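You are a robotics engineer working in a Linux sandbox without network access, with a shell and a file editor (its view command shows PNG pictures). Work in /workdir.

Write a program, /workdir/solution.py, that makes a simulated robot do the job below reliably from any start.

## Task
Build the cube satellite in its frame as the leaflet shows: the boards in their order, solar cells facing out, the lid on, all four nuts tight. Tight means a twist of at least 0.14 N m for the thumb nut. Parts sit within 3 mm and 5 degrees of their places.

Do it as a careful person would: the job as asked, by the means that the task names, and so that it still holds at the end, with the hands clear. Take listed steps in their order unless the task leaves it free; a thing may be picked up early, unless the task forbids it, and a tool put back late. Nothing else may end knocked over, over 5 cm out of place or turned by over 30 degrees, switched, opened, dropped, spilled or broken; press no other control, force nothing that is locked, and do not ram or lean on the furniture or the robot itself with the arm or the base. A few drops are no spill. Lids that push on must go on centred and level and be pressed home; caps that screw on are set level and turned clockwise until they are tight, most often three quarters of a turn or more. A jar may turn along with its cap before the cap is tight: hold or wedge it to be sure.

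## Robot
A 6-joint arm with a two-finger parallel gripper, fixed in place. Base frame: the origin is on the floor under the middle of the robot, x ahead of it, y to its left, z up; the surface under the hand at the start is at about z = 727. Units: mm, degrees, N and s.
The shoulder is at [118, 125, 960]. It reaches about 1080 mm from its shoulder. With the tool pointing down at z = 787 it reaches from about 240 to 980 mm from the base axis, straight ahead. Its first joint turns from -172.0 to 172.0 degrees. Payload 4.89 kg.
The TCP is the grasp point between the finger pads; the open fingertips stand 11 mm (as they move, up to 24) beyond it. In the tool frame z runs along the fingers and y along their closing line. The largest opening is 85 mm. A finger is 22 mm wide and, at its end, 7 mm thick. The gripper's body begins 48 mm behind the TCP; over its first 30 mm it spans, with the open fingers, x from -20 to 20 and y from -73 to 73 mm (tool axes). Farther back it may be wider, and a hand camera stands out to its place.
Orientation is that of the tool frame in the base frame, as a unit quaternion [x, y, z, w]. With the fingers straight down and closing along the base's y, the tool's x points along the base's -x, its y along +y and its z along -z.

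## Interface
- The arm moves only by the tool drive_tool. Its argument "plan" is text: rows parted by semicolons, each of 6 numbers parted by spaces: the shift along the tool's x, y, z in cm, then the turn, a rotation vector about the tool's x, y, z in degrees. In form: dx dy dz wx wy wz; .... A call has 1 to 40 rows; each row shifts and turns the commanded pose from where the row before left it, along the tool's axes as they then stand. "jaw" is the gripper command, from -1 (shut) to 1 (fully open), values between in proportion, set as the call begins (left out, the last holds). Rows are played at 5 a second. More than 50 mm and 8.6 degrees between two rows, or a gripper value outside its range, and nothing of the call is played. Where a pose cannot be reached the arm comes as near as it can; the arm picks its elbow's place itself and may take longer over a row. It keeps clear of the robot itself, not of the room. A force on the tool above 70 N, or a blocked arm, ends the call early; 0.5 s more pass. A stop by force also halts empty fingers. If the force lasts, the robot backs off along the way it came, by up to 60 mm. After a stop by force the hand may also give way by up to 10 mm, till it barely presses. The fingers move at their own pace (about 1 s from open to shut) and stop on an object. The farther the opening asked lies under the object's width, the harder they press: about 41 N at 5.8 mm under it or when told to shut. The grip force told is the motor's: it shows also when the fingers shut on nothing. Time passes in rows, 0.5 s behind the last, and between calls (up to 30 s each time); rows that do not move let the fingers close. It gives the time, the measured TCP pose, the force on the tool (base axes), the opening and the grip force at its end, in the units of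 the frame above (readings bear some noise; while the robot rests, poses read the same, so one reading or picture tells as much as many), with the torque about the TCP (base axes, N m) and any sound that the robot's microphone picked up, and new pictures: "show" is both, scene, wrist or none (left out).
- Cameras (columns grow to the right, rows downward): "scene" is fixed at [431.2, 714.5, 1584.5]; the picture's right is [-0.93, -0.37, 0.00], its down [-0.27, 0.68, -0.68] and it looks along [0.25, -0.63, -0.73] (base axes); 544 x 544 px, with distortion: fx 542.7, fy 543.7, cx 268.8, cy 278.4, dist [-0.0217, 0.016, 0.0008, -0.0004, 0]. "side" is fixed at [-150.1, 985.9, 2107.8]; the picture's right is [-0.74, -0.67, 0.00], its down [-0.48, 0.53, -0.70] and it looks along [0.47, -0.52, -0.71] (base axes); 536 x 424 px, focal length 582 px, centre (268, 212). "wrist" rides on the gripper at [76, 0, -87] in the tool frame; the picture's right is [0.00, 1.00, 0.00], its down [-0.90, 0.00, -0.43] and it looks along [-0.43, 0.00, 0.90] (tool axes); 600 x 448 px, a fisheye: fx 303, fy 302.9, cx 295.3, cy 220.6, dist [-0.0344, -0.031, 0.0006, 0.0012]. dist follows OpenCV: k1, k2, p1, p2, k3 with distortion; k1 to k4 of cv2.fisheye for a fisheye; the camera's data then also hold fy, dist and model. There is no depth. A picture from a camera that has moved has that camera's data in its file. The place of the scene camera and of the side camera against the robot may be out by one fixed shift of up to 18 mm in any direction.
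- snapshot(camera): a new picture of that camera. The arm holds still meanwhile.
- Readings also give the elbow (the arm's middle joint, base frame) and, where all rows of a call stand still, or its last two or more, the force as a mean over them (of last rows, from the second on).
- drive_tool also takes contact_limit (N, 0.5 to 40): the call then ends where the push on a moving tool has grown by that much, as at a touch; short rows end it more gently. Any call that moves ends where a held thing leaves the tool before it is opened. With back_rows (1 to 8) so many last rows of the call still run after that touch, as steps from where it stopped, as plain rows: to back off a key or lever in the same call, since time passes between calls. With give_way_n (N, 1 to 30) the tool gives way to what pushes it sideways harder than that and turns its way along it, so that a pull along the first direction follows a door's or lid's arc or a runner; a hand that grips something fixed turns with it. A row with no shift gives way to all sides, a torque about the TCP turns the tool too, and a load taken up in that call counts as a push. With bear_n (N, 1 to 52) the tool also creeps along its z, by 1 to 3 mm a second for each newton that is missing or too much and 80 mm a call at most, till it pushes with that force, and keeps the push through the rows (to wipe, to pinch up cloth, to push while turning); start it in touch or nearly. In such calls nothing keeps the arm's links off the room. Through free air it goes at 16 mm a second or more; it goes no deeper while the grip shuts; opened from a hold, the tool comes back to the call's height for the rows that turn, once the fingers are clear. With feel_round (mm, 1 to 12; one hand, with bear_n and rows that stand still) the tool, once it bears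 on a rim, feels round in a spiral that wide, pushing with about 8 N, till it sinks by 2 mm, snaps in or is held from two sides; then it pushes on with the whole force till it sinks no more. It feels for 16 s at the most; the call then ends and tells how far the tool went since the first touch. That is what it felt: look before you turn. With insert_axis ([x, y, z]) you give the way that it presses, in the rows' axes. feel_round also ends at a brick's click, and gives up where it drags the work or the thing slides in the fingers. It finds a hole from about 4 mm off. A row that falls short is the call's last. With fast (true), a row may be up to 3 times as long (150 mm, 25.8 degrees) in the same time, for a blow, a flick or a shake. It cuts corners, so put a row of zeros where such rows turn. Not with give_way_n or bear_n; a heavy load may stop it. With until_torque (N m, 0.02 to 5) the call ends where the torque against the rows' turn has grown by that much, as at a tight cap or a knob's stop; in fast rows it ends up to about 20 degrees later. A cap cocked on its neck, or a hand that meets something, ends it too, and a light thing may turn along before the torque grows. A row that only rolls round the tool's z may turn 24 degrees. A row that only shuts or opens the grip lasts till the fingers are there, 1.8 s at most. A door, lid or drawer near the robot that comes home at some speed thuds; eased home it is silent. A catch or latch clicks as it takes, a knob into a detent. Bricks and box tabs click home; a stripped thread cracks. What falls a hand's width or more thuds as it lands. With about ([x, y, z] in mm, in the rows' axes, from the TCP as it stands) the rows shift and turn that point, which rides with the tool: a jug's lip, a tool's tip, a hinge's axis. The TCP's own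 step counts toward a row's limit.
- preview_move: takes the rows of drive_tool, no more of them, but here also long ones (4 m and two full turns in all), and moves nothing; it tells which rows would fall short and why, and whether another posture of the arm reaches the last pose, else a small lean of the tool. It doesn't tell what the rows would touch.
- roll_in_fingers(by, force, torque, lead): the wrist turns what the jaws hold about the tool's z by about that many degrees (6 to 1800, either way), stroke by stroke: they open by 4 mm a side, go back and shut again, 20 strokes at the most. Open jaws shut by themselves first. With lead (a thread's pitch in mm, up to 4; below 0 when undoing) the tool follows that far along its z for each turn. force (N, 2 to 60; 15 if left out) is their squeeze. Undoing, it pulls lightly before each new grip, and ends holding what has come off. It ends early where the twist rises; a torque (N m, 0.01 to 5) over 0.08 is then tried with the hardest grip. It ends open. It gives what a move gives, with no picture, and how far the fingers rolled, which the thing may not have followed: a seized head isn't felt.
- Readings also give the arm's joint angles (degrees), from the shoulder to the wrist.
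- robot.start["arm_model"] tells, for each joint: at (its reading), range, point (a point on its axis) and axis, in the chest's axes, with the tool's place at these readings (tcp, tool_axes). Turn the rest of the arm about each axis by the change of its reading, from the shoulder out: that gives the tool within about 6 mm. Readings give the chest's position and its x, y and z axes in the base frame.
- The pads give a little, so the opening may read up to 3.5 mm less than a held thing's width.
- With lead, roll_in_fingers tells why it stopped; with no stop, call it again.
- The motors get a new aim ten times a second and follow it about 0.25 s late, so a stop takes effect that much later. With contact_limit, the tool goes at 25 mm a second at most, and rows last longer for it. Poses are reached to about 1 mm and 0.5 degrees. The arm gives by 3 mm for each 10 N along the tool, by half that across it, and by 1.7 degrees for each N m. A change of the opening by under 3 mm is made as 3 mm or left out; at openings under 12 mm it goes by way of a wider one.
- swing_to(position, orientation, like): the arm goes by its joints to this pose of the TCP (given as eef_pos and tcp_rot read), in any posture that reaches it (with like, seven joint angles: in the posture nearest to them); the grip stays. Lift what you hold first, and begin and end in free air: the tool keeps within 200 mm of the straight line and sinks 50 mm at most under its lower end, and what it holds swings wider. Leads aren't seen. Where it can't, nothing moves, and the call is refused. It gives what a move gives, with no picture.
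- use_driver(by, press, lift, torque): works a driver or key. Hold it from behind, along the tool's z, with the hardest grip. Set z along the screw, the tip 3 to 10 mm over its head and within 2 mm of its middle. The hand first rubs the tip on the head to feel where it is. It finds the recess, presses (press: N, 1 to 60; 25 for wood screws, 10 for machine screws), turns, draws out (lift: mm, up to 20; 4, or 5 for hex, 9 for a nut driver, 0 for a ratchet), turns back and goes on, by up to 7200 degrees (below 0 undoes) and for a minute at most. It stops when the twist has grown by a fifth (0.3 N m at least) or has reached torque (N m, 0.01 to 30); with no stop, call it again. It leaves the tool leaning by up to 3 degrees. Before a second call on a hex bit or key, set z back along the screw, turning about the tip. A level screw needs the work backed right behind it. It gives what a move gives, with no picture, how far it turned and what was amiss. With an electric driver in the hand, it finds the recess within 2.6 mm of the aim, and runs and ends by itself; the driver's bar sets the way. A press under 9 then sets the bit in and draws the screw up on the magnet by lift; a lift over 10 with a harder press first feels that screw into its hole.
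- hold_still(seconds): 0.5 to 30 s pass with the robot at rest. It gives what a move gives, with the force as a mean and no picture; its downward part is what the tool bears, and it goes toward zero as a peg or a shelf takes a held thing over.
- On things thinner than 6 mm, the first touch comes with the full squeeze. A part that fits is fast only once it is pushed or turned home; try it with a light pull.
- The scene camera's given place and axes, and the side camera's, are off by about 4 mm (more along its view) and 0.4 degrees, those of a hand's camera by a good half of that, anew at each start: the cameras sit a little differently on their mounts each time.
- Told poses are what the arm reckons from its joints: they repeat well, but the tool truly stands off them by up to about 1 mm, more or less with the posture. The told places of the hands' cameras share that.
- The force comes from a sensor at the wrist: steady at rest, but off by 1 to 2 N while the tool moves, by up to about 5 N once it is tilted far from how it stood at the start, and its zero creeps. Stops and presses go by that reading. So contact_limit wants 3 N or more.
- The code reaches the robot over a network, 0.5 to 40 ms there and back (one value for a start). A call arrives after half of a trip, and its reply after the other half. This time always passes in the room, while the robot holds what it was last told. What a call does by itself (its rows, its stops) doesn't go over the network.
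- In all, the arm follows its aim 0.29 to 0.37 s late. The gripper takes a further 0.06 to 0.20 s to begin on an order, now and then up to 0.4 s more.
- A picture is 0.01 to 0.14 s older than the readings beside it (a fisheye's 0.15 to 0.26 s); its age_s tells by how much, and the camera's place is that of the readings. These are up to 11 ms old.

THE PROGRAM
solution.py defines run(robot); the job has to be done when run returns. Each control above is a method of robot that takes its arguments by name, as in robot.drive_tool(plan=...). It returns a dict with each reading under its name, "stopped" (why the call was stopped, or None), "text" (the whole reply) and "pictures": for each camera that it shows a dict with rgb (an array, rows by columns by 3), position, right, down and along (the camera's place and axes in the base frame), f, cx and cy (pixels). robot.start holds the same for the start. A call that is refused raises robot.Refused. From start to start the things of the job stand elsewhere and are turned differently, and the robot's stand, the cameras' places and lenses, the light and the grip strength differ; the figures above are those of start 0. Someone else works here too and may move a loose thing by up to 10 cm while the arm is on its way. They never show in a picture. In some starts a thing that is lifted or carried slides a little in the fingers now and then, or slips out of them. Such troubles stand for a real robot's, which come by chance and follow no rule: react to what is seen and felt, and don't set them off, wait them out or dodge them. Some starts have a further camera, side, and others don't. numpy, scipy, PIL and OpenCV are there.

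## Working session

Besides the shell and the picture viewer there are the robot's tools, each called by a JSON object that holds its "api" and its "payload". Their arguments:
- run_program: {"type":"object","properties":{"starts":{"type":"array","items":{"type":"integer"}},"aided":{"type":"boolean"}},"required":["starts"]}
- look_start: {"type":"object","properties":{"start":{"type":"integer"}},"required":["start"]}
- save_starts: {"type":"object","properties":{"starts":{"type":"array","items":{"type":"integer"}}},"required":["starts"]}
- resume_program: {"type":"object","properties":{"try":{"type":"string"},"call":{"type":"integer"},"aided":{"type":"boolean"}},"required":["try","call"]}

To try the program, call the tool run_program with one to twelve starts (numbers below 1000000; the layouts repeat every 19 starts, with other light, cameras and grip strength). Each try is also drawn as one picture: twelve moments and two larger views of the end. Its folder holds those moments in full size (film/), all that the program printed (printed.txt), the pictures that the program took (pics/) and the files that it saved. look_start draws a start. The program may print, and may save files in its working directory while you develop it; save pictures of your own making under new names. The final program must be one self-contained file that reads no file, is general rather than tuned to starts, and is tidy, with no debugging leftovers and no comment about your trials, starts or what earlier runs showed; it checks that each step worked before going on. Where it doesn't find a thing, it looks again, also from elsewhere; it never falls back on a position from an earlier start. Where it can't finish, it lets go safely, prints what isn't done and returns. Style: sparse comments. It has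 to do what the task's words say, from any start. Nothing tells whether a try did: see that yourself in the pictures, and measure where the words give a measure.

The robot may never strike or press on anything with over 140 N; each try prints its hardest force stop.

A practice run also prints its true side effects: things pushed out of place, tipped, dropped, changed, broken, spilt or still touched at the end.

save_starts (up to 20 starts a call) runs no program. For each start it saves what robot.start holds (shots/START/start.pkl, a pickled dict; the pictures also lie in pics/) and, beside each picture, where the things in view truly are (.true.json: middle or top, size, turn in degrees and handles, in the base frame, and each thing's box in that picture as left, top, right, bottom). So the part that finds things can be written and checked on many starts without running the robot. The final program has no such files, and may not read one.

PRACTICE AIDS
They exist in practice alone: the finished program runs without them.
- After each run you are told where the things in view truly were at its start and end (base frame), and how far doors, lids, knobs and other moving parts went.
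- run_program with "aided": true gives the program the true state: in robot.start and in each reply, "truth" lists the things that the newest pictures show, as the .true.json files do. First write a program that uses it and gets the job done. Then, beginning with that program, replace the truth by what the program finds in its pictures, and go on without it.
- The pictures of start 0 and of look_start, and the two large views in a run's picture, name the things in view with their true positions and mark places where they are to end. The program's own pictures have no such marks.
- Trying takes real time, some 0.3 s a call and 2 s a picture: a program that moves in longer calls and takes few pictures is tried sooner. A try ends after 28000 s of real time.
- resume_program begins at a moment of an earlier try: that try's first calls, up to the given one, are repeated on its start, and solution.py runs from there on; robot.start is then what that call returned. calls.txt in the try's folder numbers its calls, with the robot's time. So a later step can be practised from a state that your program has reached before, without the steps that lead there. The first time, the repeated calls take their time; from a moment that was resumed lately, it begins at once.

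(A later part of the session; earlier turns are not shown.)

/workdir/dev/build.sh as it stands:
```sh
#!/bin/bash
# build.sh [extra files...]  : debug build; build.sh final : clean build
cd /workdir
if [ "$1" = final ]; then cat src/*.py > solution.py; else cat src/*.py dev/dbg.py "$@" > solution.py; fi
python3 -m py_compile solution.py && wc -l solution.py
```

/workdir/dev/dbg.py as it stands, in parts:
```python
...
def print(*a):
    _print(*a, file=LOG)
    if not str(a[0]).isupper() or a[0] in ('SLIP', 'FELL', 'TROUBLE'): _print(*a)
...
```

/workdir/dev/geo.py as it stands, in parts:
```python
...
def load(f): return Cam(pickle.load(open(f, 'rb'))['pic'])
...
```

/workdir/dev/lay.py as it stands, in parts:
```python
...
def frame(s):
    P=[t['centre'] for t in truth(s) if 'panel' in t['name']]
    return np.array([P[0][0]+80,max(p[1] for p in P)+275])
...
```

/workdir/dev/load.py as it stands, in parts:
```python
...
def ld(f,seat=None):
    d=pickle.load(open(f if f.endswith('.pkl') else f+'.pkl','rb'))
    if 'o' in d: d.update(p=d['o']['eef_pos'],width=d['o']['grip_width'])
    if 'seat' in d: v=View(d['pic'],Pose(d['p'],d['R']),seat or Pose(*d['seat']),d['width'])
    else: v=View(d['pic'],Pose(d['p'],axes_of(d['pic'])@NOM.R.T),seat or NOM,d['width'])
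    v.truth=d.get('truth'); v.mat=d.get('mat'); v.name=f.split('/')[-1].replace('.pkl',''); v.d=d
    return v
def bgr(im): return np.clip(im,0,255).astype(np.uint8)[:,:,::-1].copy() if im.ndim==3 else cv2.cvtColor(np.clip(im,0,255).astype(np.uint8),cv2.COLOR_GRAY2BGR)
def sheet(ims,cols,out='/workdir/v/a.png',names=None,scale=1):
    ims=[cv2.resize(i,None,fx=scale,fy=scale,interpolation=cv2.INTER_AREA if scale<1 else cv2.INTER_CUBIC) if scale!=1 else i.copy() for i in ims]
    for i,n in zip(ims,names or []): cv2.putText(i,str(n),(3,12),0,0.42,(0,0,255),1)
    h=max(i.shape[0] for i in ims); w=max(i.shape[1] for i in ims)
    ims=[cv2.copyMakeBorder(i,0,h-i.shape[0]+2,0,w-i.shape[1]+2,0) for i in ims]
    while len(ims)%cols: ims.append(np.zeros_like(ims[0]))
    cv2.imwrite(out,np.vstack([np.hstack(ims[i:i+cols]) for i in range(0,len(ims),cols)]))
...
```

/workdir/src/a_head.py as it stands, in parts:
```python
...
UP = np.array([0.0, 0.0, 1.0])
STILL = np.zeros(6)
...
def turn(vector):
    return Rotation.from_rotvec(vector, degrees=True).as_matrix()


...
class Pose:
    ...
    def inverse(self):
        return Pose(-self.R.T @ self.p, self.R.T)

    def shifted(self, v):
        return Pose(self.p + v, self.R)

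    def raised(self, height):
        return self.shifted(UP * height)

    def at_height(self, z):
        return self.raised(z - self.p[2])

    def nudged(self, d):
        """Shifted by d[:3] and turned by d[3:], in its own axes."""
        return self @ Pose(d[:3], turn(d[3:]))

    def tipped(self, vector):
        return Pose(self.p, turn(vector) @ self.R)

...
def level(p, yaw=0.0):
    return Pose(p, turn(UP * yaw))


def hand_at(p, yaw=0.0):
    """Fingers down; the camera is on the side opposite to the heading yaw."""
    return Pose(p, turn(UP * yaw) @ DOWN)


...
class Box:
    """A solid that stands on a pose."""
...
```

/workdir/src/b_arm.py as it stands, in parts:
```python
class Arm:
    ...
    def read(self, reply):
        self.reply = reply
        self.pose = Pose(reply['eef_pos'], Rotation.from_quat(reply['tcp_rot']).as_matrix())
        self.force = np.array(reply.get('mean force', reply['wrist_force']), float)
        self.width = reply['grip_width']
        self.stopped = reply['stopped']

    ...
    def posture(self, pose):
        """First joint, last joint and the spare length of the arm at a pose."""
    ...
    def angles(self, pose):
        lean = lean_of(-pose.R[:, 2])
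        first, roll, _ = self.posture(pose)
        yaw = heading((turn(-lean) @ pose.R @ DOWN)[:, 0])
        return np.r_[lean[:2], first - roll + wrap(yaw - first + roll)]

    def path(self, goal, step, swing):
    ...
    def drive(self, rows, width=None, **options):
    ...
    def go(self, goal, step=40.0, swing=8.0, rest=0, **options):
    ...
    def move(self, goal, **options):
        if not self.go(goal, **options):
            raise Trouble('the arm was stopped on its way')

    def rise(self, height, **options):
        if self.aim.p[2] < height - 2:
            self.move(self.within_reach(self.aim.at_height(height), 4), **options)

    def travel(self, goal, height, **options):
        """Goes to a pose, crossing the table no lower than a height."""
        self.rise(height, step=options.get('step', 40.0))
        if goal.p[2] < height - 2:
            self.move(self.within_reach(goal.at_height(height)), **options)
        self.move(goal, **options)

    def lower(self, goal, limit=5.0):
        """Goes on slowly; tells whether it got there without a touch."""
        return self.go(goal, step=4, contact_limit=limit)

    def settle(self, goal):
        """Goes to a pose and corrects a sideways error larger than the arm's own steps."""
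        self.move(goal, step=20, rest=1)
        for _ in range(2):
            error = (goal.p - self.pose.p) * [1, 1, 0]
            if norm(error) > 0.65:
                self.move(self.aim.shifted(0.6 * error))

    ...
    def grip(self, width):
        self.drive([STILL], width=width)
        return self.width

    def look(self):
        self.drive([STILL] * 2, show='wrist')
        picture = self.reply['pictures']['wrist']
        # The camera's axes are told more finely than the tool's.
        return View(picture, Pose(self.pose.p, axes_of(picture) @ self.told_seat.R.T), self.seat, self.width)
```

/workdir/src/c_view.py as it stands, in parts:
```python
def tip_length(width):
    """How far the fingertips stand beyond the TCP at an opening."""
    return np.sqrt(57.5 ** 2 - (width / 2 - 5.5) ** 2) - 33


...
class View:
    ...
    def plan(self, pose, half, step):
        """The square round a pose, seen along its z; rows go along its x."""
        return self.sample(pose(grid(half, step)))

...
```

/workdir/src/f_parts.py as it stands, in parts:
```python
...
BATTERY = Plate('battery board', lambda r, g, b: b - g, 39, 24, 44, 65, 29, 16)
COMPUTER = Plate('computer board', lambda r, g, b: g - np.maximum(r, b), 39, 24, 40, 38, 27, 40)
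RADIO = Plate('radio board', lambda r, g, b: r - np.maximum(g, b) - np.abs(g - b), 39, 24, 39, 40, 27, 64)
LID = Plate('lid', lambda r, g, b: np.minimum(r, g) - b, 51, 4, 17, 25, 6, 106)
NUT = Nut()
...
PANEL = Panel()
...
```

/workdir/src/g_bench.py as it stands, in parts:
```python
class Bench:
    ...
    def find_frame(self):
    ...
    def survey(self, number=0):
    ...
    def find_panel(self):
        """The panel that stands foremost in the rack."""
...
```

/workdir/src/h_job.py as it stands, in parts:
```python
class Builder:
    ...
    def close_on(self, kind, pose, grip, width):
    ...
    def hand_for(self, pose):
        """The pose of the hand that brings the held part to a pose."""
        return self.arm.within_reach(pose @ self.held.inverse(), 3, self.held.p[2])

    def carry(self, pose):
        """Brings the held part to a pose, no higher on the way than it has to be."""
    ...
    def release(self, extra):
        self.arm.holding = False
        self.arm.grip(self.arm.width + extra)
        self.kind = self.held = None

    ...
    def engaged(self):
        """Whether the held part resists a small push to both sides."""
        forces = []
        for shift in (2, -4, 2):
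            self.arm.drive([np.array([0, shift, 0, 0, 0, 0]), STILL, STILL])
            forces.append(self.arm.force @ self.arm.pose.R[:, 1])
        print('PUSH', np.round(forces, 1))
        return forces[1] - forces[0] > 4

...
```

View /workdir/v/a.png

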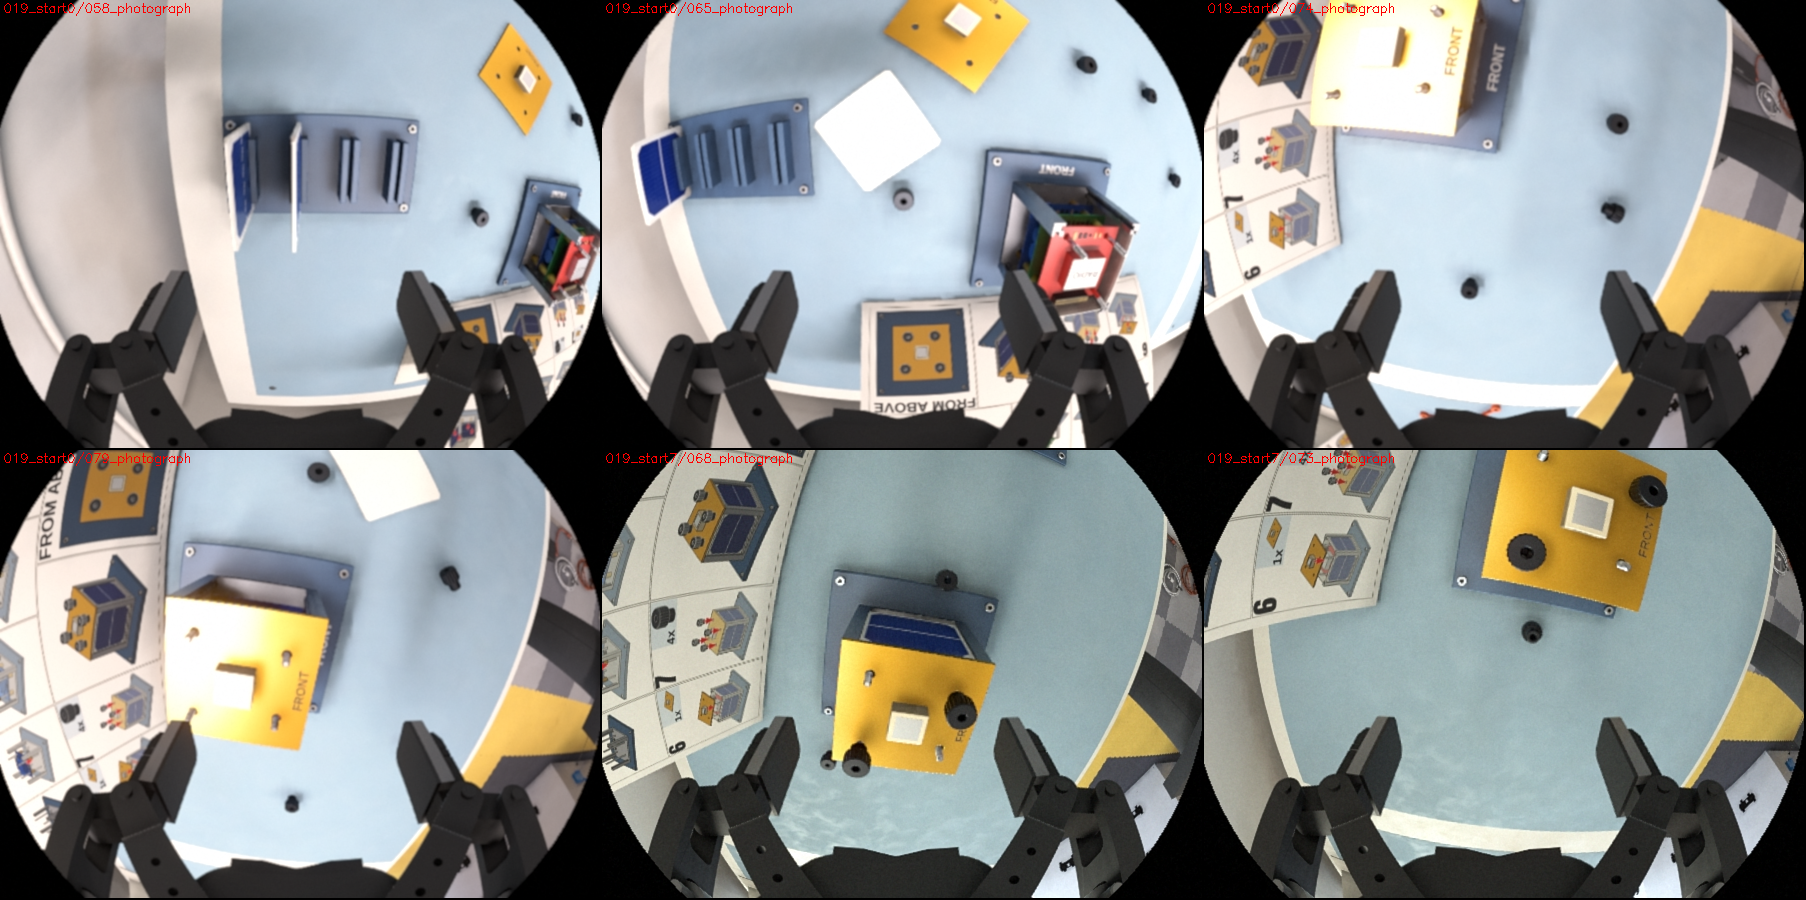

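```bash
cd /workdir; cat dev/e14.py | head -40; cat dev/lay.py; python3 - <<'E'
import pickle,numpy as np
np.set_printoptions(suppress=True,precision=2,linewidth=200)
for s in (0,3,7,12):
    d=pickle.load(open(f'shots/{s}/start.pkl','rb'))
    m=d['arm_model']
    print(s,d['chest position'])
    if s==0:
        for k in m: print(k,np.array(m[k]))
    else: print(np.array(m['point'])[0])
import sys; sys.path.insert(0,'dev')
import lay
for s in range(19):
    d=pickle.load(open(f'shots/{s}/start.pkl','rb'))
    print(s,lay.frame(s), np.array(d['arm_model']['point'][0])+d['chest position'])
E
```

```text
BASE = {'time','eef_pos','tcp_rot','wrist_force','mean force','moment','grip_width','gripper_force','joint angles','elbow','chest position','chest axes','text','pictures','stopped','truth',"joints allow a turn about the tool's z of"}
def run(robot):
    b = Builder.__new__(Builder); BUILDER[:] = [b]; b.held = b.kind = None
    class B: mat = frame = None
    b.bench = B
    if 'wrist' not in robot.start.get('pictures', {}):
        robot.start['pictures'] = robot.snapshot(camera='wrist')['pictures']
    a = Arm(robot)
    def nut():
        a.drive([STILL], show='wrist')
        return [(t['yaw'], t['foot_top_z']) for t in a.reply['truth'] if 'nut' in t['name'] and t['centre'][2] > 800]
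    def extra(): return [(k, v) for k, v in a.reply.items() if k not in BASE], a.stopped
    h = hand_at([*a.pose.p[:2], 876.5], 0)
    a.go(hand_at(h.p, 140)); print(nut())
    for stroke in range(4):
        a.grip(0)
        y0 = a.angles(a.pose)[2]
        a.drive([np.array([0, 0, 0.04, 0, 0, 20.])] * 14, until_torque=0.05)
        t = y0 - a.angles(a.pose)[2]
        print('stroke', round(t, 1), a.reply['gripper_force'], a.width, extra(), nut())
        if t < 270: break
        a.grip(28); a.go(hand_at(h.p, 140))
    for q in (.05, .08, .11, .14, .17, .2, .24, .28, .32, .4, .5):
        a.grip(28); a.go(hand_at(h.p, 60)); a.grip(0); g = a.reply['gripper_force']
        y0 = a.angles(a.pose)[2]
        a.drive([np.array([0, 0, 0, 0, 0, 3.])] * 30, until_torque=q)
        print(q, 'turned', round(y0 - a.angles(a.pose)[2], 1), 'g', g, a.reply['gripper_force'], a.width, a.reply['moment'][2], extra(), nut())
    a.grip(28); a.go(h.raised(40))
import sys; sys.path.insert(0,'dev')
from geo import *
import json,glob
def truth(s):
    T={}
    for f in glob.glob(f'shots/{s}/pics/*.true.json'):
        for t in json.load(open(f))['things']: T[(t['name'],*t['centre'][:2])]=t
    return list(T.values())
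def frame(s):
    P=[t['centre'] for t in truth(s) if 'panel' in t['name']]
    return np.array([P[0][0]+80,max(p[1] for p in P)+275])
if __name__=='__main__':
  for s in range(19):
    st=pickle.load(open(f'shots/{s}/start.pkl','rb'))
    F=frame(s)
    c=Cam(st['pictures']['scene'])
    im=ortho(c,[*F,730],[0,-1,0],[-1,0,0],330,2,grid=0)
    for x in (-80,80):
        for y in (-80,80): cv2.circle(im,(int(165-y/2),int(165-x/2)),2,(0,0,255),-1)
    cv2.line(im,(0,115),(330,115),(0,255,0))
    cv2.imwrite(f'v/s{s}.png',im)
    print(s,F,set(t['foot_top_z'][0] for t in truth(s)))
0 [-0.0, -0.0, 960.3]
at [-24.67   7.     0.    94.42 101.35  90.02 -24.6 ]
range [[-170.  170.]
 [ -95.  112.]
 [   0.    0.]
 [   2.  164.]
 [ -66.  273.]
 [-170.  170.]
 [-175.  175.]]
point [[  60.     0.     0. ]
 [ 117.6  125.4    0. ]
 [ 117.6  125.4    0. ]
 [ 110.   -15.3  421.8]
 [ 459.1 -175.6  344.2]
 [ 512.2  -60.2  344.2]
 [ 602.9 -102.   244.1]]
axis [[ 0.    0.    1.  ]
 [ 0.42  0.91  0.  ]
 [ 0.    0.    0.  ]
 [ 0.42  0.91  0.  ]
 [-0.42 -0.91  0.  ]
 [-0.91  0.42  0.  ]
 [-0.    0.   -1.  ]]
slides [False False False False False False False]
tcp [ 602.7 -102.   102.1]
tool_axes [[-1.  0.  0.]
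 [ 0.  1.  0.]
 [-0.  0. -1.]]
3 [0.0, -0.1, 960.0]
[60.  0.  0.]
7 [-0.1, 0.1, 960.2]
[60.  0.  0.]
12 [-0.1, -0.0, 960.0]
[60.  0.  0.]
0 [815.  70.] [ 60.    0.  960.3]
1 [865. -30.] [ 60.1  -0.2 960. ]
2 [815. -30.] [ 59.9   0.  960.1]
3 [865.  70.] [ 60.   -0.1 960. ]
4 [815.  20.] [ 60.   -0.1 960. ]
5 [765. -30.] [ 60.1   0.1 960.1]
6 [915. -80.] [ 59.9   0.1 959.7]
7 [865. -80.] [ 59.9   0.1 960.2]
8 [765. 120.] [ 60.1   0.2 959.9]
9 [765. 120.] [ 60.   -0.2 959.9]
10 [865.  20.] [ 60.   -0.1 960.1]
11 [865. -30.] [ 59.9  -0.1 960. ]
12 [765. -30.] [ 59.9   0.  960. ]
13 [815.  20.] [ 60.1  -0.1 959.7]
14 [865. -30.] [ 59.9   0.1 960.2]
15 [915.  70.] [ 60.   -0.1 959.9]
16 [815.  70.] [ 59.9   0.1 960. ]
17 [915. -30.] [ 60.   -0.2 960. ]
18 [915.  20.] [ 60.1   0.1 960.1]
```

View /workdir/start0/pics/000_side.png

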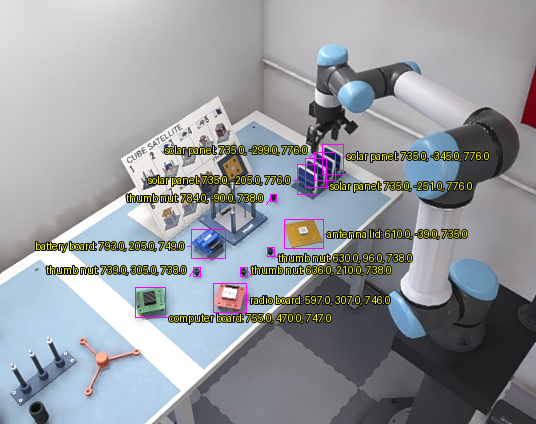

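View /workdir/start0/pics/000_scene.png

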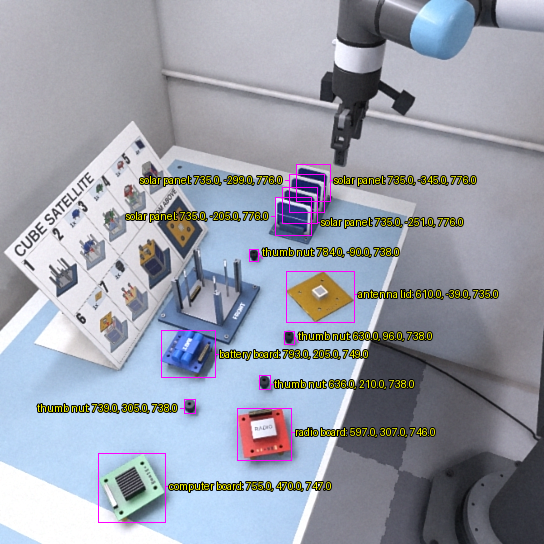

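```bash
cd /workdir; python3 - <<'E'
import re
s=open('src/h_job.py').read()
s=s.replace("for shift in (2, -4, 2):","for shift in (3, -6, 3):").replace("return forces[1] - forces[0] > 4","return forces[1] - forces[0] > 3.5")
open('src/h_job.py','w').write(s)
E
cat >> dev/dbg.py <<'E'
def save_state(b, name):
    arm = b.arm; robot = arm.robot; arm.robot = None
    def plain(o):
        if isinstance(o, Pose): return ('Pose', o.p, o.R)
        if isinstance(o, Box): return ('Box', plain(o.pose), o.half)
        if isinstance(o, list): return [plain(x) for x in o]
        if isinstance(o, dict): return {k.name: plain(v) for k, v in o.items()}
        return o
    d = dict(bench={k: plain(v) for k, v in vars(b.bench).items() if k != 'arm'}, seat=plain(arm.seat), told=plain(arm.told_seat), model=robot.start['arm_model'])
    arm.robot = robot
    pickle.dump(d, open(name, 'wb'))
def load_state(robot, name):
    d = pickle.load(open(name, 'rb'))
    kinds = {k.name: k for k in (BATTERY, COMPUTER, RADIO, LID, NUT, PANEL)}
    def rich(o):
        if isinstance(o, tuple) and o and isinstance(o[0], str):
            if o[0] == 'Pose': return Pose(o[1], o[2])
            b = Box.__new__(Box); b.pose, b.half = rich(o[1]), o[2]; return b
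        if isinstance(o, list): return [rich(x) for x in o]
        if isinstance(o, dict): return {kinds[k]: rich(v) for k, v in o.items()}
        return o
    robot.start['arm_model'] = d['model']
    if 'wrist' not in robot.start.get('pictures', {}):
        robot.start['pictures'] = robot.snapshot(camera='wrist')['pictures']
    b = Builder(robot)
    for k, v in d['bench'].items(): setattr(b.bench, k, rich(v))
    b.arm.seat, b.arm.told_seat = rich(d['seat']), rich(d['told'])
    return b
def truth(b, name, show='both'):
    b.arm.drive([STILL], show=show)
    return [(np.round(t['centre'] - b.bench.frame.p, 1), t['yaw'], t['tilt']) for t in b.arm.reply['truth'] if name in t['name']]
E
cat > dev/x1.py <<'E'
def run(robot):
    b = Builder(robot); arm, bench = b.arm, b.bench
    bench.find_frame(); bench.survey()
    pose = bench.find_panel(); grip = hand_at(UP * 78)
    if abs(arm.posture(pose @ grip)[1]) > 120: grip = hand_at(UP * 78, 180)
    pose = level(pose(UP * 78), pose.yaw).raised(-78)
    arm.travel((pose @ grip).raised(45), bench.free_height, width=24)
    b.close_on(PANEL, pose, grip, 3)
    at = level(bench.frame([-230, -240, 0]), pose.yaw).tipped([25, 0, 0])
    b.carry(at.raised(15)); arm.lower(b.hand_for(at), 3)
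    b.release(80); arm.rise(bench.table + 250)
    print('state', truth(b, 'panel'), truth(b, 'lid'), truth(b, 'nut'), bench.frame.p, bench.frame.yaw)
    save_state(b, 'state.pkl')
E
dev/build.sh dev/x1.py
```

```text
1187 solution.py
```

{"api": "run_program", "payload": {"starts": [1], "aided": true}}

```text
start 1: the program ran to its end; ended at 102 s after 57 calls; force stops 0; side effects: none; picture: runs/020_start1/film.png
truly, at the start (base frame, mm): battery board middle [851.0, 287.0, 749.0], turned -40.0 degrees; computer board middle [828.0, 100.0, 747.0], turned 102.0 degrees; radio board middle [649.0, -80.0, 746.0], turned 1.0 degrees; solar panel middle [785.0, -305.0, 776.0], turned -180.0 degrees; solar panel middle [785.0, -351.0, 776.0], turned -180.0 degrees; solar panel middle [785.0, -399.0, 776.0], turned 180.0 degrees; solar panel middle [785.0, -445.0, 776.0], turned -180.0 degrees; antenna lid middle [815.0, -195.0, 735.0], turned -119.0 degrees; thumb nut middle [640.0, 132.0, 738.0], turned -72.0 degrees; thumb nut middle [914.0, 127.0, 738.0], turned 22.0 degrees; thumb nut middle [671.0, 195.0, 738.0], turned -134.0 degrees; thumb nut middle [733.0, -72.0, 738.0], turned 47.0 degrees
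truly, at the end (base frame, mm): battery board middle [851.0, 287.0, 749.0], turned -40.0 degrees; computer board middle [828.0, 100.0, 747.0], turned 102.0 degrees; radio board middle [649.0, -80.0, 746.0], turned 1.0 degrees; solar panel middle [634.0, -296.0, 728.0], turned 180.0 degrees; solar panel middle [785.0, -351.0, 776.0], turned -180.0 degrees; solar panel middle [785.0, -399.0, 776.0], turned 180.0 degrees; solar panel middle [785.0, -445.0, 776.0], turned -180.0 degrees; antenna lid middle [815.0, -195.0, 735.0], turned -119.0 degrees; thumb nut middle [640.0, 132.0, 738.0], turned -72.0 degrees; thumb nut middle [914.0, 127.0, 738.0], turned 22.0 degrees; thumb nut middle [671.0, 195.0, 738.0], turned -134.0 degrees; thumb nut middle [733.0, -72.0, 738.0], turned 47.0 degrees
state [(array([-231.2, -265.9,    1.4]), 180.0, 90), (array([ -80.2, -320.9,   49.4]), -180.0, 1), (array([ -80.2, -368.9,   49.4]), 180.0, 1), (array([ -80.2, -414.9,   49.4]), -180.0, 1)] [(array([ -50.2, -164.9,    8.4]), -119.0, 0)] [(array([-225.2,  162.1,   11.4]), -72.0, 0), (array([ 48.8, 157.1,  11.4]), 22.0, 0), (array([-194.2,  225.1,   11.4]), -134.0, 0), (array([-132.2,  -41.9,   11.4]), 47.0, 0)] [865.21 -30.13 726.62] -0.29766764412272245
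```

```bash
cd /workdir; cp runs/020_start1/state.pkl dev/state20.pkl; tail -3 runs/020_start1/calls.txt; cat > dev/x2.py <<'E'
def run(robot):
    b = load_state(robot, '/workdir/dev/state20.pkl'); arm, bench = b.arm, b.bench
    def panel():
        t = min(truth(b, 'panel'), key=lambda t: t[0][2]); print('panel', t, 'F', arm.force, 'z', round(arm.pose.p[2] - bench.table - tip_length(arm.width), 1), 'w', arm.width)
        return level(t[0] + bench.frame.p, t[1] + 180).at_height(bench.table + 3)
    P = panel()
    for w, f in ((40, 3), (40, 8), (40, 15)):
        h = P @ hand_at(UP * tip_length(w))
        arm.move(h.raised(15), width=w); arm.lower(h.raised(-5), 3)
        arm.drive([STILL] * 3, bear_n=f); panel()
        p0 = arm.pose.p
        arm.drive([np.array([0, 5, 0, 0, 0, 0.])] * 6, bear_n=f); print('moved', arm.pose.p - p0, arm.force); panel()
        arm.drive([np.array([0, -5, 0, 0, 0, 3.])] * 6, bear_n=f); print('moved', arm.pose.p - p0, arm.force); panel()
        arm.drive([np.array([0, 0, 0, 0, 0, -3.])] * 6, bear_n=f); print('moved', arm.pose.p - p0, arm.force); panel()
        arm.rise(arm.pose.p[2] + 20); P = panel()
    h = P @ hand_at(UP * tip_length(85), 90)
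    arm.move(h.raised(40), width=85); arm.settle(h.raised(15)); arm.lower(h.raised(-5), 3); panel()
    for f in (5, 10, 20):
        arm.drive([STILL] * 5, bear_n=f); panel()
    arm.look()
    arm.drive([STILL] * 5, bear_n=2); panel()
    arm.grip(70); panel()
    arm.rise(arm.pose.p[2] + 20); panel()
E
dev/build.sh dev/x2.py
```

```text
55 100.3 s drive_tool
56 101.2 s drive_tool
57 102.2 s drive_tool
1197 solution.py
```

{"api": "resume_program", "payload": {"try": "020_start1", "call": 57, "aided": true}}

```text
start 1: the program crashed; ended at 149 s after 36 calls; force stops 0; side effects: none; picture: runs/021_start1/film.png
truly, at the start (base frame, mm): battery board middle [851.0, 287.0, 749.0], turned -40.0 degrees; computer board middle [828.0, 100.0, 747.0], turned 102.0 degrees; radio board middle [649.0, -80.0, 746.0], turned 1.0 degrees; solar panel middle [785.0, -305.0, 776.0], turned -180.0 degrees; solar panel middle [785.0, -351.0, 776.0], turned -180.0 degrees; solar panel middle [785.0, -399.0, 776.0], turned 180.0 degrees; solar panel middle [785.0, -445.0, 776.0], turned -180.0 degrees; antenna lid middle [815.0, -195.0, 735.0], turned -119.0 degrees; thumb nut middle [640.0, 132.0, 738.0], turned -72.0 degrees; thumb nut middle [914.0, 127.0, 738.0], turned 22.0 degrees; thumb nut middle [671.0, 195.0, 738.0], turned -134.0 degrees; thumb nut middle [733.0, -72.0, 738.0], turned 47.0 degrees
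truly, at the end (base frame, mm): battery board middle [851.0, 287.0, 749.0], turned -40.0 degrees; computer board middle [828.0, 100.0, 747.0], turned 102.0 degrees; radio board middle [649.0, -80.0, 746.0], turned 1.0 degrees; solar panel middle [623.0, -291.0, 728.0], turned 137.0 degrees; solar panel middle [785.0, -351.0, 776.0], turned -180.0 degrees; solar panel middle [785.0, -399.0, 776.0], turned 180.0 degrees; solar panel middle [785.0, -445.0, 776.0], turned -180.0 degrees; antenna lid middle [815.0, -195.0, 735.0], turned -119.0 degrees; thumb nut middle [640.0, 132.0, 738.0], turned -72.0 degrees; thumb nut middle [914.0, 127.0, 738.0], turned 22.0 degrees; thumb nut middle [671.0, 195.0, 738.0], turned -134.0 degrees; thumb nut middle [733.0, -72.0, 738.0], turned 47.0 degrees
panel (array([-231.2, -265.9,    1.4]), 180.0, 90) F [-0.31 -0.09  0.64] z 235.4 w 84.0
panel (array([-231.2, -265.9,    1.4]), 180.0, 90) F [ 0.02 -0.65  3.12] z 3.3 w 40.0
moved [ 0.  29.9  0.1] [ 0.3 -0.8  2.4]
panel (array([-231.2, -236.9,    1.4]), 180.0, 90) F [ 0.24 -0.68  2.85] z 3.4 w 40.0
moved [-4.3  0.4 -0.1] [1.1 0.9 3.9]
panel (array([-235.2, -265.9,    1.4]), 163.0, 90) F [0.82 1.06 3.85] z 3.1 w 40.0
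moved [-4.2 -0.1  0.2] [ 0.5 -0.7  3.5]
panel (array([-236.2, -263.9,    1.4]), 164.0, 90) F [ 0.55 -0.3   3.25] z 3.4 w 40.0
panel (array([-236.2, -263.9,    1.4]), 164.0, 90) F [ 0.64 -0.39 -0.36] z 22.6 w 40.0
panel (array([-236.2, -263.9,    1.4]), 164.0, 90) F [-0.81  0.31  7.33] z 3.1 w 40.0
moved [ 8.5 27.3 -0.1] [-0.7 -2.3  6.4]
panel (array([-228.2, -236.9,    1.4]), 164.0, 90) F [-0.59 -2.5   6.37] z 3.1 w 40.5
moved [-2.4  2.  -0.1] [1.9 1.7 8.6]
panel (array([-238.2, -262.9,    1.4]), 147.0, 90) F [1.62 2.04 8.82] z 3.1 w 40.7
moved [-2.7  1.4  0. ] [1.5 0.1 8.5]
panel (array([-240.2, -262.9,    1.4]), 150.0, 90) F [1.62 0.16 8.59] z 3.2 w 40.5
panel (array([-240.2, -262.9,    1.4]), 150.0, 90) F [ 0.26 -0.55  0.44] z 22.0 w 40.0
panel (array([-240.2, -263.9,    1.4]), 150.0, 90) F [-1.73  0.75 14.23] z 2.9 w 40.7
moved [14.9 23.4 -0.3] [-2.9 -4.  15.3]
panel (array([-225.2, -240.9,    1.4]), 150.0, 90) F [-2.86 -4.02 15.66] z 2.8 w 42.1
moved [-1.3  3.1 -0.2] [ 3.8  2.6 14.8]
panel (array([-241.2, -259.9,    1.4]), 134.0, 90) F [ 3.01  2.75 13.27] z 2.9 w 41.6
moved [-1.4  1.4 -0.2] [ 1.9  0.1 14.9]
panel (array([-242.2, -260.9,    1.4]), 137.0, 90) F [ 1.68  0.15 14.83] z 2.7 w 41.2
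Traceback (most recent call last):
  File "solution.py", line 1189, in run
    arm.rise(arm.pose.p[2] + 20); P = panel()
    ~~~~~~~~^^^^^^^^^^^^^^^^^^^^
  File "solution.py", line 222, in rise
    self.move(self.within_reach(self.aim.at_height(height), 4), **options)
    ~~~~~~~~~^^^^^^^^^^^^^^^^^^^^^^^^^^^^^^^^^^^^^^^^^^^^^^^^^^^^^^^^^^^^^
  File "solution.py", line 218, in move
    raise Trouble('the arm was stopped on its way')
<run_path>.Trouble: the arm was stopped on its way
```

```bash
cd /workdir; tail -14 runs/021_start1/log.txt | cut -c1-260
```

```text
panel (array([-240.2, -263.9,    1.4]), 150.0, 90) F [-1.73  0.75 14.23] z 2.9 w 40.7
141.8 drive p [ 640.  -270.1  751.8] a [ -0.4   0.1 -30.3] F [-2.9 -4.  15.3] M [-0.06, 0.09, -0.01] w 42.1 g 4.4 
moved [14.9 23.4 -0.3] [-2.9 -4.  15.3]
142.7 panel>truth>drive p [ 640.2 -270.   751.8] a [ -0.3   0.1 -30.3] F [-2.9 -4.  15.7] M [-0.03, 0.05, -0.01] w 42.1 g 4.6 
panel (array([-225.2, -240.9,    1.4]), 150.0, 90) F [-2.86 -4.02 15.66] z 2.8 w 42.1
144.7 drive p [ 623.8 -290.4  751.9] a [ -0.   -0.4 -47.9] F [ 3.8  2.6 14.8] M [0.14, 0.03, 0.06] w 41.6 g 3.9 
moved [-1.3  3.1 -0.2] [ 3.8  2.6 14.8]
145.6 panel>truth>drive p [ 623.7 -290.6  752. ] a [ -0.   -0.4 -48. ] F [ 3.   2.8 13.3] M [0.12, 0.02, 0.03] w 41.6 g 2.6 
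panel (array([-241.2, -259.9,    1.4]), 134.0, 90) F [ 3.01  2.75 13.27] z 2.9 w 41.6
147.5 drive p [ 623.7 -292.1  751.9] a [  0.1  -0.3 -30.6] F [ 1.9  0.1 14.9] M [0.08, 0.02, -0.23] w 41.2 g 2.4 
moved [-1.4  1.4 -0.2] [ 1.9  0.1 14.9]
148.4 panel>truth>drive p [ 623.7 -292.1  751.8] a [  0.1  -0.3 -30.4] F [ 1.7  0.2 14.8] M [0.09, 0.04, -0.14] w 41.2 g 1.9 
panel (array([-242.2, -260.9,    1.4]), 137.0, 90) F [ 1.68  0.15 14.83] z 2.7 w 41.2
149.2 rise>drive p [ 621.2 -290.4  769. ] a [  0.2   0.2 -30.2] F [-0.1  0.3  0.2] M [-0.03, -0.01, -0.02] w 40.0 g 0.0 stopped in row 1: the held thing left the tool; the commanded pose is now the measured one
```

```bash
cd /workdir; cat > dev/x2.py <<'E'
def run(robot):
    b = load_state(robot, '/workdir/dev/state20.pkl'); arm, bench = b.arm, b.bench
    def panel():
        t = min(truth(b, 'panel'), key=lambda t: t[0][2]); print('panel', t, 'F', arm.force, 'z', round(arm.pose.p[2] - bench.table - tip_length(arm.width), 1), 'w', arm.width)
        return level(t[0] + bench.frame.p, t[1] + 180).at_height(bench.table + 3)
    P = panel()
    h = P @ hand_at(UP * tip_length(85), 90)
    arm.move(h.raised(40), width=85); arm.settle(h.raised(15)); arm.lower(h.raised(-5), 3); panel()
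    for f in (5, 10, 20):
        arm.drive([STILL] * 5, bear_n=f); panel()
    arm.look()
    arm.drive([STILL] * 5, bear_n=2); panel()
    arm.go(arm.aim.raised(20)); arm.go(arm.aim.raised(20)); P = panel()
    # drag to the edge, turning
    w = 66
    h = P @ hand_at(UP * tip_length(w))
    arm.move(h.raised(15), width=w); arm.lower(h.raised(-5), 3)
    arm.drive([STILL] * 2, bear_n=4)
    arm.go(arm.aim.nudged([0, 0, 0, 0, 0, 30]), swing=4, bear_n=4); panel()
    goal = hand_at(bench.frame([-335 + 15, -240, 0]), -60).at_height(arm.aim.p[2])
    arm.go(goal, step=8, swing=4, bear_n=4); panel()
    arm.go(arm.aim.raised(30), width=w + 4); arm.go(arm.aim.raised(100)); P = panel()
    arm.look()
    # depth of the table's edge by touch
    for x in (-332, -335, -338, -341, -344, -347):
        h = hand_at(bench.frame([x - 11, -100, tip_length(0)]))
        arm.move(h.raised(15), width=0); arm.settle(h.raised(8)); free = arm.lower(h.raised(-6), 3); print('edge', x, free, arm.pose.p[2] - h.p[2]); arm.go(h.raised(15))
    arm.rise(bench.table + 200)
E
dev/build.sh dev/x2.py
```

```text
1202 solution.py
```

{"api": "resume_program", "payload": {"try": "020_start1", "call": 57, "aided": true}}

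```text
start 1: the program ran to its end; ended at 173 s after 54 calls; force stops 0; side effects: none; picture: runs/022_start1/film.png
truly, at the start (base frame, mm): battery board middle [851.0, 287.0, 749.0], turned -40.0 degrees; computer board middle [828.0, 100.0, 747.0], turned 102.0 degrees; radio board middle [649.0, -80.0, 746.0], turned 1.0 degrees; solar panel middle [785.0, -305.0, 776.0], turned -180.0 degrees; solar panel middle [785.0, -351.0, 776.0], turned -180.0 degrees; solar panel middle [785.0, -399.0, 776.0], turned 180.0 degrees; solar panel middle [785.0, -445.0, 776.0], turned -180.0 degrees; antenna lid middle [815.0, -195.0, 735.0], turned -119.0 degrees; thumb nut middle [640.0, 132.0, 738.0], turned -72.0 degrees; thumb nut middle [914.0, 127.0, 738.0], turned 22.0 degrees; thumb nut middle [671.0, 195.0, 738.0], turned -134.0 degrees; thumb nut middle [733.0, -72.0, 738.0], turned 47.0 degrees
truly, at the end (base frame, mm): battery board middle [851.0, 287.0, 749.0], turned -40.0 degrees; computer board middle [828.0, 100.0, 747.0], turned 102.0 degrees; radio board middle [649.0, -80.0, 746.0], turned 1.0 degrees; solar panel middle [546.0, -269.0, 728.0], turned 124.0 degrees; solar panel middle [785.0, -351.0, 776.0], turned -180.0 degrees; solar panel middle [785.0, -399.0, 776.0], turned 180.0 degrees; solar panel middle [785.0, -445.0, 776.0], turned -180.0 degrees; antenna lid middle [815.0, -195.0, 735.0], turned -119.0 degrees; thumb nut middle [640.0, 132.0, 738.0], turned -72.0 degrees; thumb nut middle [914.0, 127.0, 738.0], turned 22.0 degrees; thumb nut middle [671.0, 195.0, 738.0], turned -134.0 degrees; thumb nut middle [733.0, -72.0, 738.0], turned 47.0 degrees
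panel (array([-231.2, -265.9,    1.4]), 180.0, 90) F [-0.31 -0.09  0.64] z 235.4 w 84.0
panel (array([-230.2, -265.9,    2.4]), 180.0, 90) F [-0.21 -0.42  1.25] z 3.1 w 84.4
panel (array([-230.2, -265.9,    2.4]), 180.0, 90) F [-0.5  -0.31  4.53] z 2.4 w 84.9
panel (array([-230.2, -265.9,    1.4]), 180.0, 90) F [ 0.07 -0.01 10.6 ] z 1.7 w 85.6
panel (array([-230.2, -265.9,    1.4]), 180.0, 90) F [-1.88  1.53 19.91] z 1.5 w 86.0
panel (array([-230.2, -265.9,    1.4]), 180.0, 90) F [-0.33 -0.88  3.72] z 2.8 w 84.9
panel (array([-230.2, -265.9,    1.4]), 180.0, 90) F [-0.2  -0.1  -0.21] z 41.1 w 84.0
panel (array([-229.2, -265.9,    1.4]), 153.0, 90) F [ 0.44 -0.14  3.02] z 3.3 w 66.5
panel (array([-319.2, -238.9,    1.4]), 124.0, 90) F [ 0.37 -0.14  4.77] z 3.3 w 66.5
panel (array([-319.2, -238.9,    1.4]), 124.0, 90) F [-0.01  0.02  0.07] z 133.3 w 70.4
edge -332 False 0.24028339899871298
edge -335 True -6.259716601001287
edge -338 True -6.259716601001287
edge -341 True -5.9597166010013325
edge -344 True -6.259716601001287
edge -347 True -6.159716601001264
```

```bash
cd /workdir; cat > dev/x3.py <<'E'
def run(robot):
    b = load_state(robot, '/workdir/dev/state20.pkl'); arm, bench = b.arm, b.bench
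    def panel():
        t = min(truth(b, 'panel'), key=lambda t: t[0][0]); print('panel', t, 'F', arm.force, 'w', arm.width, arm.reply['joint angles'], arm.posture(arm.pose))
        return level(t[0] + bench.frame.p, t[1] + 270).at_height(bench.table + 1.5)
    P = panel()
    z = turn(UP * 55)[:, 0]; x = turn(UP * 145)[:, 0]
    hand = Pose(P([-30.5, 15, 0]), np.array([x, UP, z]).T) @ Pose(-UP * tip_length(3))
    before = hand.nudged([0, 0, -45, 0, 0, 0])
    arm.move(before.raised(150), width=24); panel()
    arm.move(before); panel(); arm.look()
    print(arm.lower(hand, 4)); panel()
    arm.grip(0); panel()
    arm.move(arm.aim.raised(30)); panel(); arm.look()
    held = hand.inverse() @ P @ Pose([44.5, 0, 0], np.array([[0, 1, 0], [0, 0, -1], [-1, 0, 0]], float).T)
    b.held, b.kind = held, PANEL
    arm.move(arm.aim.raised(90).shifted([60, 0, 0])); panel()
    up = level(bench.frame([-230, -240, 40]), 0)
    for yaw in (0, 180): print(arm.angles(level(up.p, yaw) @ held.inverse()), arm.posture(level(up.p, yaw) @ held.inverse()))
    g = min([level(up.p, yaw) @ held.inverse() for yaw in (0, 180)], key=lambda h: abs(arm.angles(h)[2] - arm.angles(arm.aim)[2]))
    arm.move(g); panel(); arm.look()
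E
dev/build.sh dev/x3.py
```

```text
1195 solution.py
```

{"api": "resume_program", "payload": {"try": "022_start1", "call": 111, "aided": true}}

```text
start 1: the program ran to its end; ended at 201 s after 19 calls; force stops 0; side effects: cs panel0 is still touched; picture: runs/023_start1/film.png
truly, at the start (base frame, mm): battery board middle [851.0, 287.0, 749.0], turned -40.0 degrees; computer board middle [828.0, 100.0, 747.0], turned 102.0 degrees; radio board middle [649.0, -80.0, 746.0], turned 1.0 degrees; solar panel middle [785.0, -305.0, 776.0], turned -180.0 degrees; solar panel middle [785.0, -351.0, 776.0], turned -180.0 degrees; solar panel middle [785.0, -399.0, 776.0], turned 180.0 degrees; solar panel middle [785.0, -445.0, 776.0], turned -180.0 degrees; antenna lid middle [815.0, -195.0, 735.0], turned -119.0 degrees; thumb nut middle [640.0, 132.0, 738.0], turned -72.0 degrees; thumb nut middle [914.0, 127.0, 738.0], turned 22.0 degrees; thumb nut middle [671.0, 195.0, 738.0], turned -134.0 degrees; thumb nut middle [733.0, -72.0, 738.0], turned 47.0 degrees
truly, at the end (base frame, mm): battery board middle [851.0, 287.0, 749.0], turned -40.0 degrees; computer board middle [828.0, 100.0, 747.0], turned 102.0 degrees; radio board middle [649.0, -80.0, 746.0], turned 1.0 degrees; solar panel middle [634.0, -269.0, 810.0], turned 180.0 degrees; solar panel middle [785.0, -351.0, 776.0], turned -180.0 degrees; solar panel middle [785.0, -399.0, 776.0], turned 180.0 degrees; solar panel middle [785.0, -445.0, 776.0], turned -180.0 degrees; antenna lid middle [815.0, -195.0, 735.0], turned -119.0 degrees; thumb nut middle [640.0, 132.0, 738.0], turned -72.0 degrees; thumb nut middle [914.0, 127.0, 738.0], turned 22.0 degrees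; thumb nut middle [671.0, 195.0, 738.0], turned -134.0 degrees; thumb nut middle [733.0, -72.0, 738.0], turned 47.0 degrees
panel (array([-319.2, -238.9,    1.4]), 124.0, 90) F [-0.12 -0.02 -0.32] w 0.0 [-32.6, 2.5, 0.0, 120.9, 123.3, 90.3, -32.4] (np.float64(-32.49935071874303), np.float64(-32.384564642897516), np.float64(413.2254257131931))
panel (array([-319.2, -238.9,    1.4]), 124.0, 90) F [-2.8  -0.13  1.22] w 23.9 [-75.6, 46.0, 0.0, 89.2, 44.9, 40.6, -90.2] (np.float64(-75.64179250699759), np.float64(-90.19727163805244), np.float64(235.42728719016236))
panel (array([-319.2, -238.9,    1.4]), 124.0, 90) F [-2.94  0.16  1.93] w 23.9 [-75.6, 61.8, 0.0, 86.6, 58.1, 40.6, -90.2] (np.float64(-75.61035051366075), np.float64(-90.09144790830531), np.float64(221.9614434262785))
True
panel (array([-319.2, -238.9,    1.4]), 124.0, 90) F [-3.27  0.15  1.46] w 23.9 [-72.2, 60.5, 0.0, 90.3, 60.5, 37.1, -90.2] (np.float64(-72.15694443078641), np.float64(-90.12320083293088), np.float64(240.64455749351987))
panel (array([-319.2, -238.9,    2.4]), 124.0, 90) F [-2.73  0.35  4.83] w 3.2 [-72.2, 60.5, 0.0, 90.3, 60.3, 37.1, -90.5] (np.float64(-72.17374265178793), np.float64(-90.45189886311405), np.float64(240.91141015727203))
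panel (array([-319.2, -237.9,   30.4]), 125.0, 90) F [-2.67  0.23  0.47] w 2.8 [-72.0, 57.0, 0.0, 91.5, 58.5, 37.4, -89.8] (np.float64(-72.05058760399065), np.float64(-89.81431367572803), np.float64(246.57915619045968))
panel (array([-259.2, -237.9,  120.4]), 125.0, 90) F [-3.04  0.2   0.63] w 2.8 [-66.4, 50.1, 0.0, 86.5, 46.7, 31.8, -89.8] (np.float64(-66.41765371840812), np.float64(-89.78324123005808), np.float64(221.77041558171652))
[   0.  -21. -180.] (np.float64(-42.37216797332421), np.float64(139.5807958196022), np.float64(355.9759252607876))
[ 0. 21.  0.] (np.float64(-33.24878228165961), np.float64(-31.468873883903377), np.float64(196.52693033991898))
panel (array([-231.2, -238.9,   83.4]), 180.0, 0) F [ 0.62  0.14 -0.69] w 2.8 [-33.3, 36.2, 0.0, 81.5, 100.1, 101.3, -31.3] (np.float64(-33.27157380339722), np.float64(-31.41267478855667), np.float64(198.20567733436962))
```

```bash
cd /workdir/dev; ls ../runs/022_start1/*.pkl ../runs/023_start1/*.pkl; ls ../ds/3 | head -40; cat > t7.py <<'E'
from load import *
ims=[];names=[]
for r in ('019_start0','019_start3','019_start4','019_start5','019_start6','019_start7'):
    fs=sorted(glob.glob(f'/workdir/runs/{r}/*survey*.pkl'))
    v=ld(fs[0]); F=Pose(*v.d['frame'])
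    ims.append(bgr(v.plan(F@Pose([-320,-220,0]),150,1))); names.append(r)
for f in ('022_start1/002','023_start1/001'):
    ims.append(cv2.resize(bgr(ld(glob.glob(f'/workdir/runs/{f}*.pkl')[0]).rgb),None,fx=.67,fy=.67)); names.append(f)
sheet(ims,4,names=names)
E
python3 t7.py
```

```text
../runs/022_start1/001_.pkl
../runs/022_start1/002_.pkl
../runs/023_start1/001_.pkl
../runs/023_start1/002_.pkl
../runs/023_start1/003_.pkl
antenna0_a.pkl
antenna0_b.pkl
battery0_a.pkl
battery0_b.pkl
calls.txt
computer0_a.pkl
computer0_b.pkl
film
film.png
fr0.pkl
fr1.pkl
fr2.pkl
fr3.pkl
fr4.pkl
fr5.pkl
ft0.pkl
ft1.pkl
ft2.pkl
pics
printed.txt
radio0_a.pkl
radio0_b.pkl
rk0.pkl
rk1.pkl
rk2.pkl
rk3.pkl
solution.py
sv0.pkl
sv1.pkl
sv2.pkl
sv3.pkl
sv4.pkl
sv5.pkl
thumb0_a.pkl
thumb0_b.pkl
thumb1_a.pkl
thumb2_a.pkl
thumb3_a.pkl
thumb3_b.pkl
```

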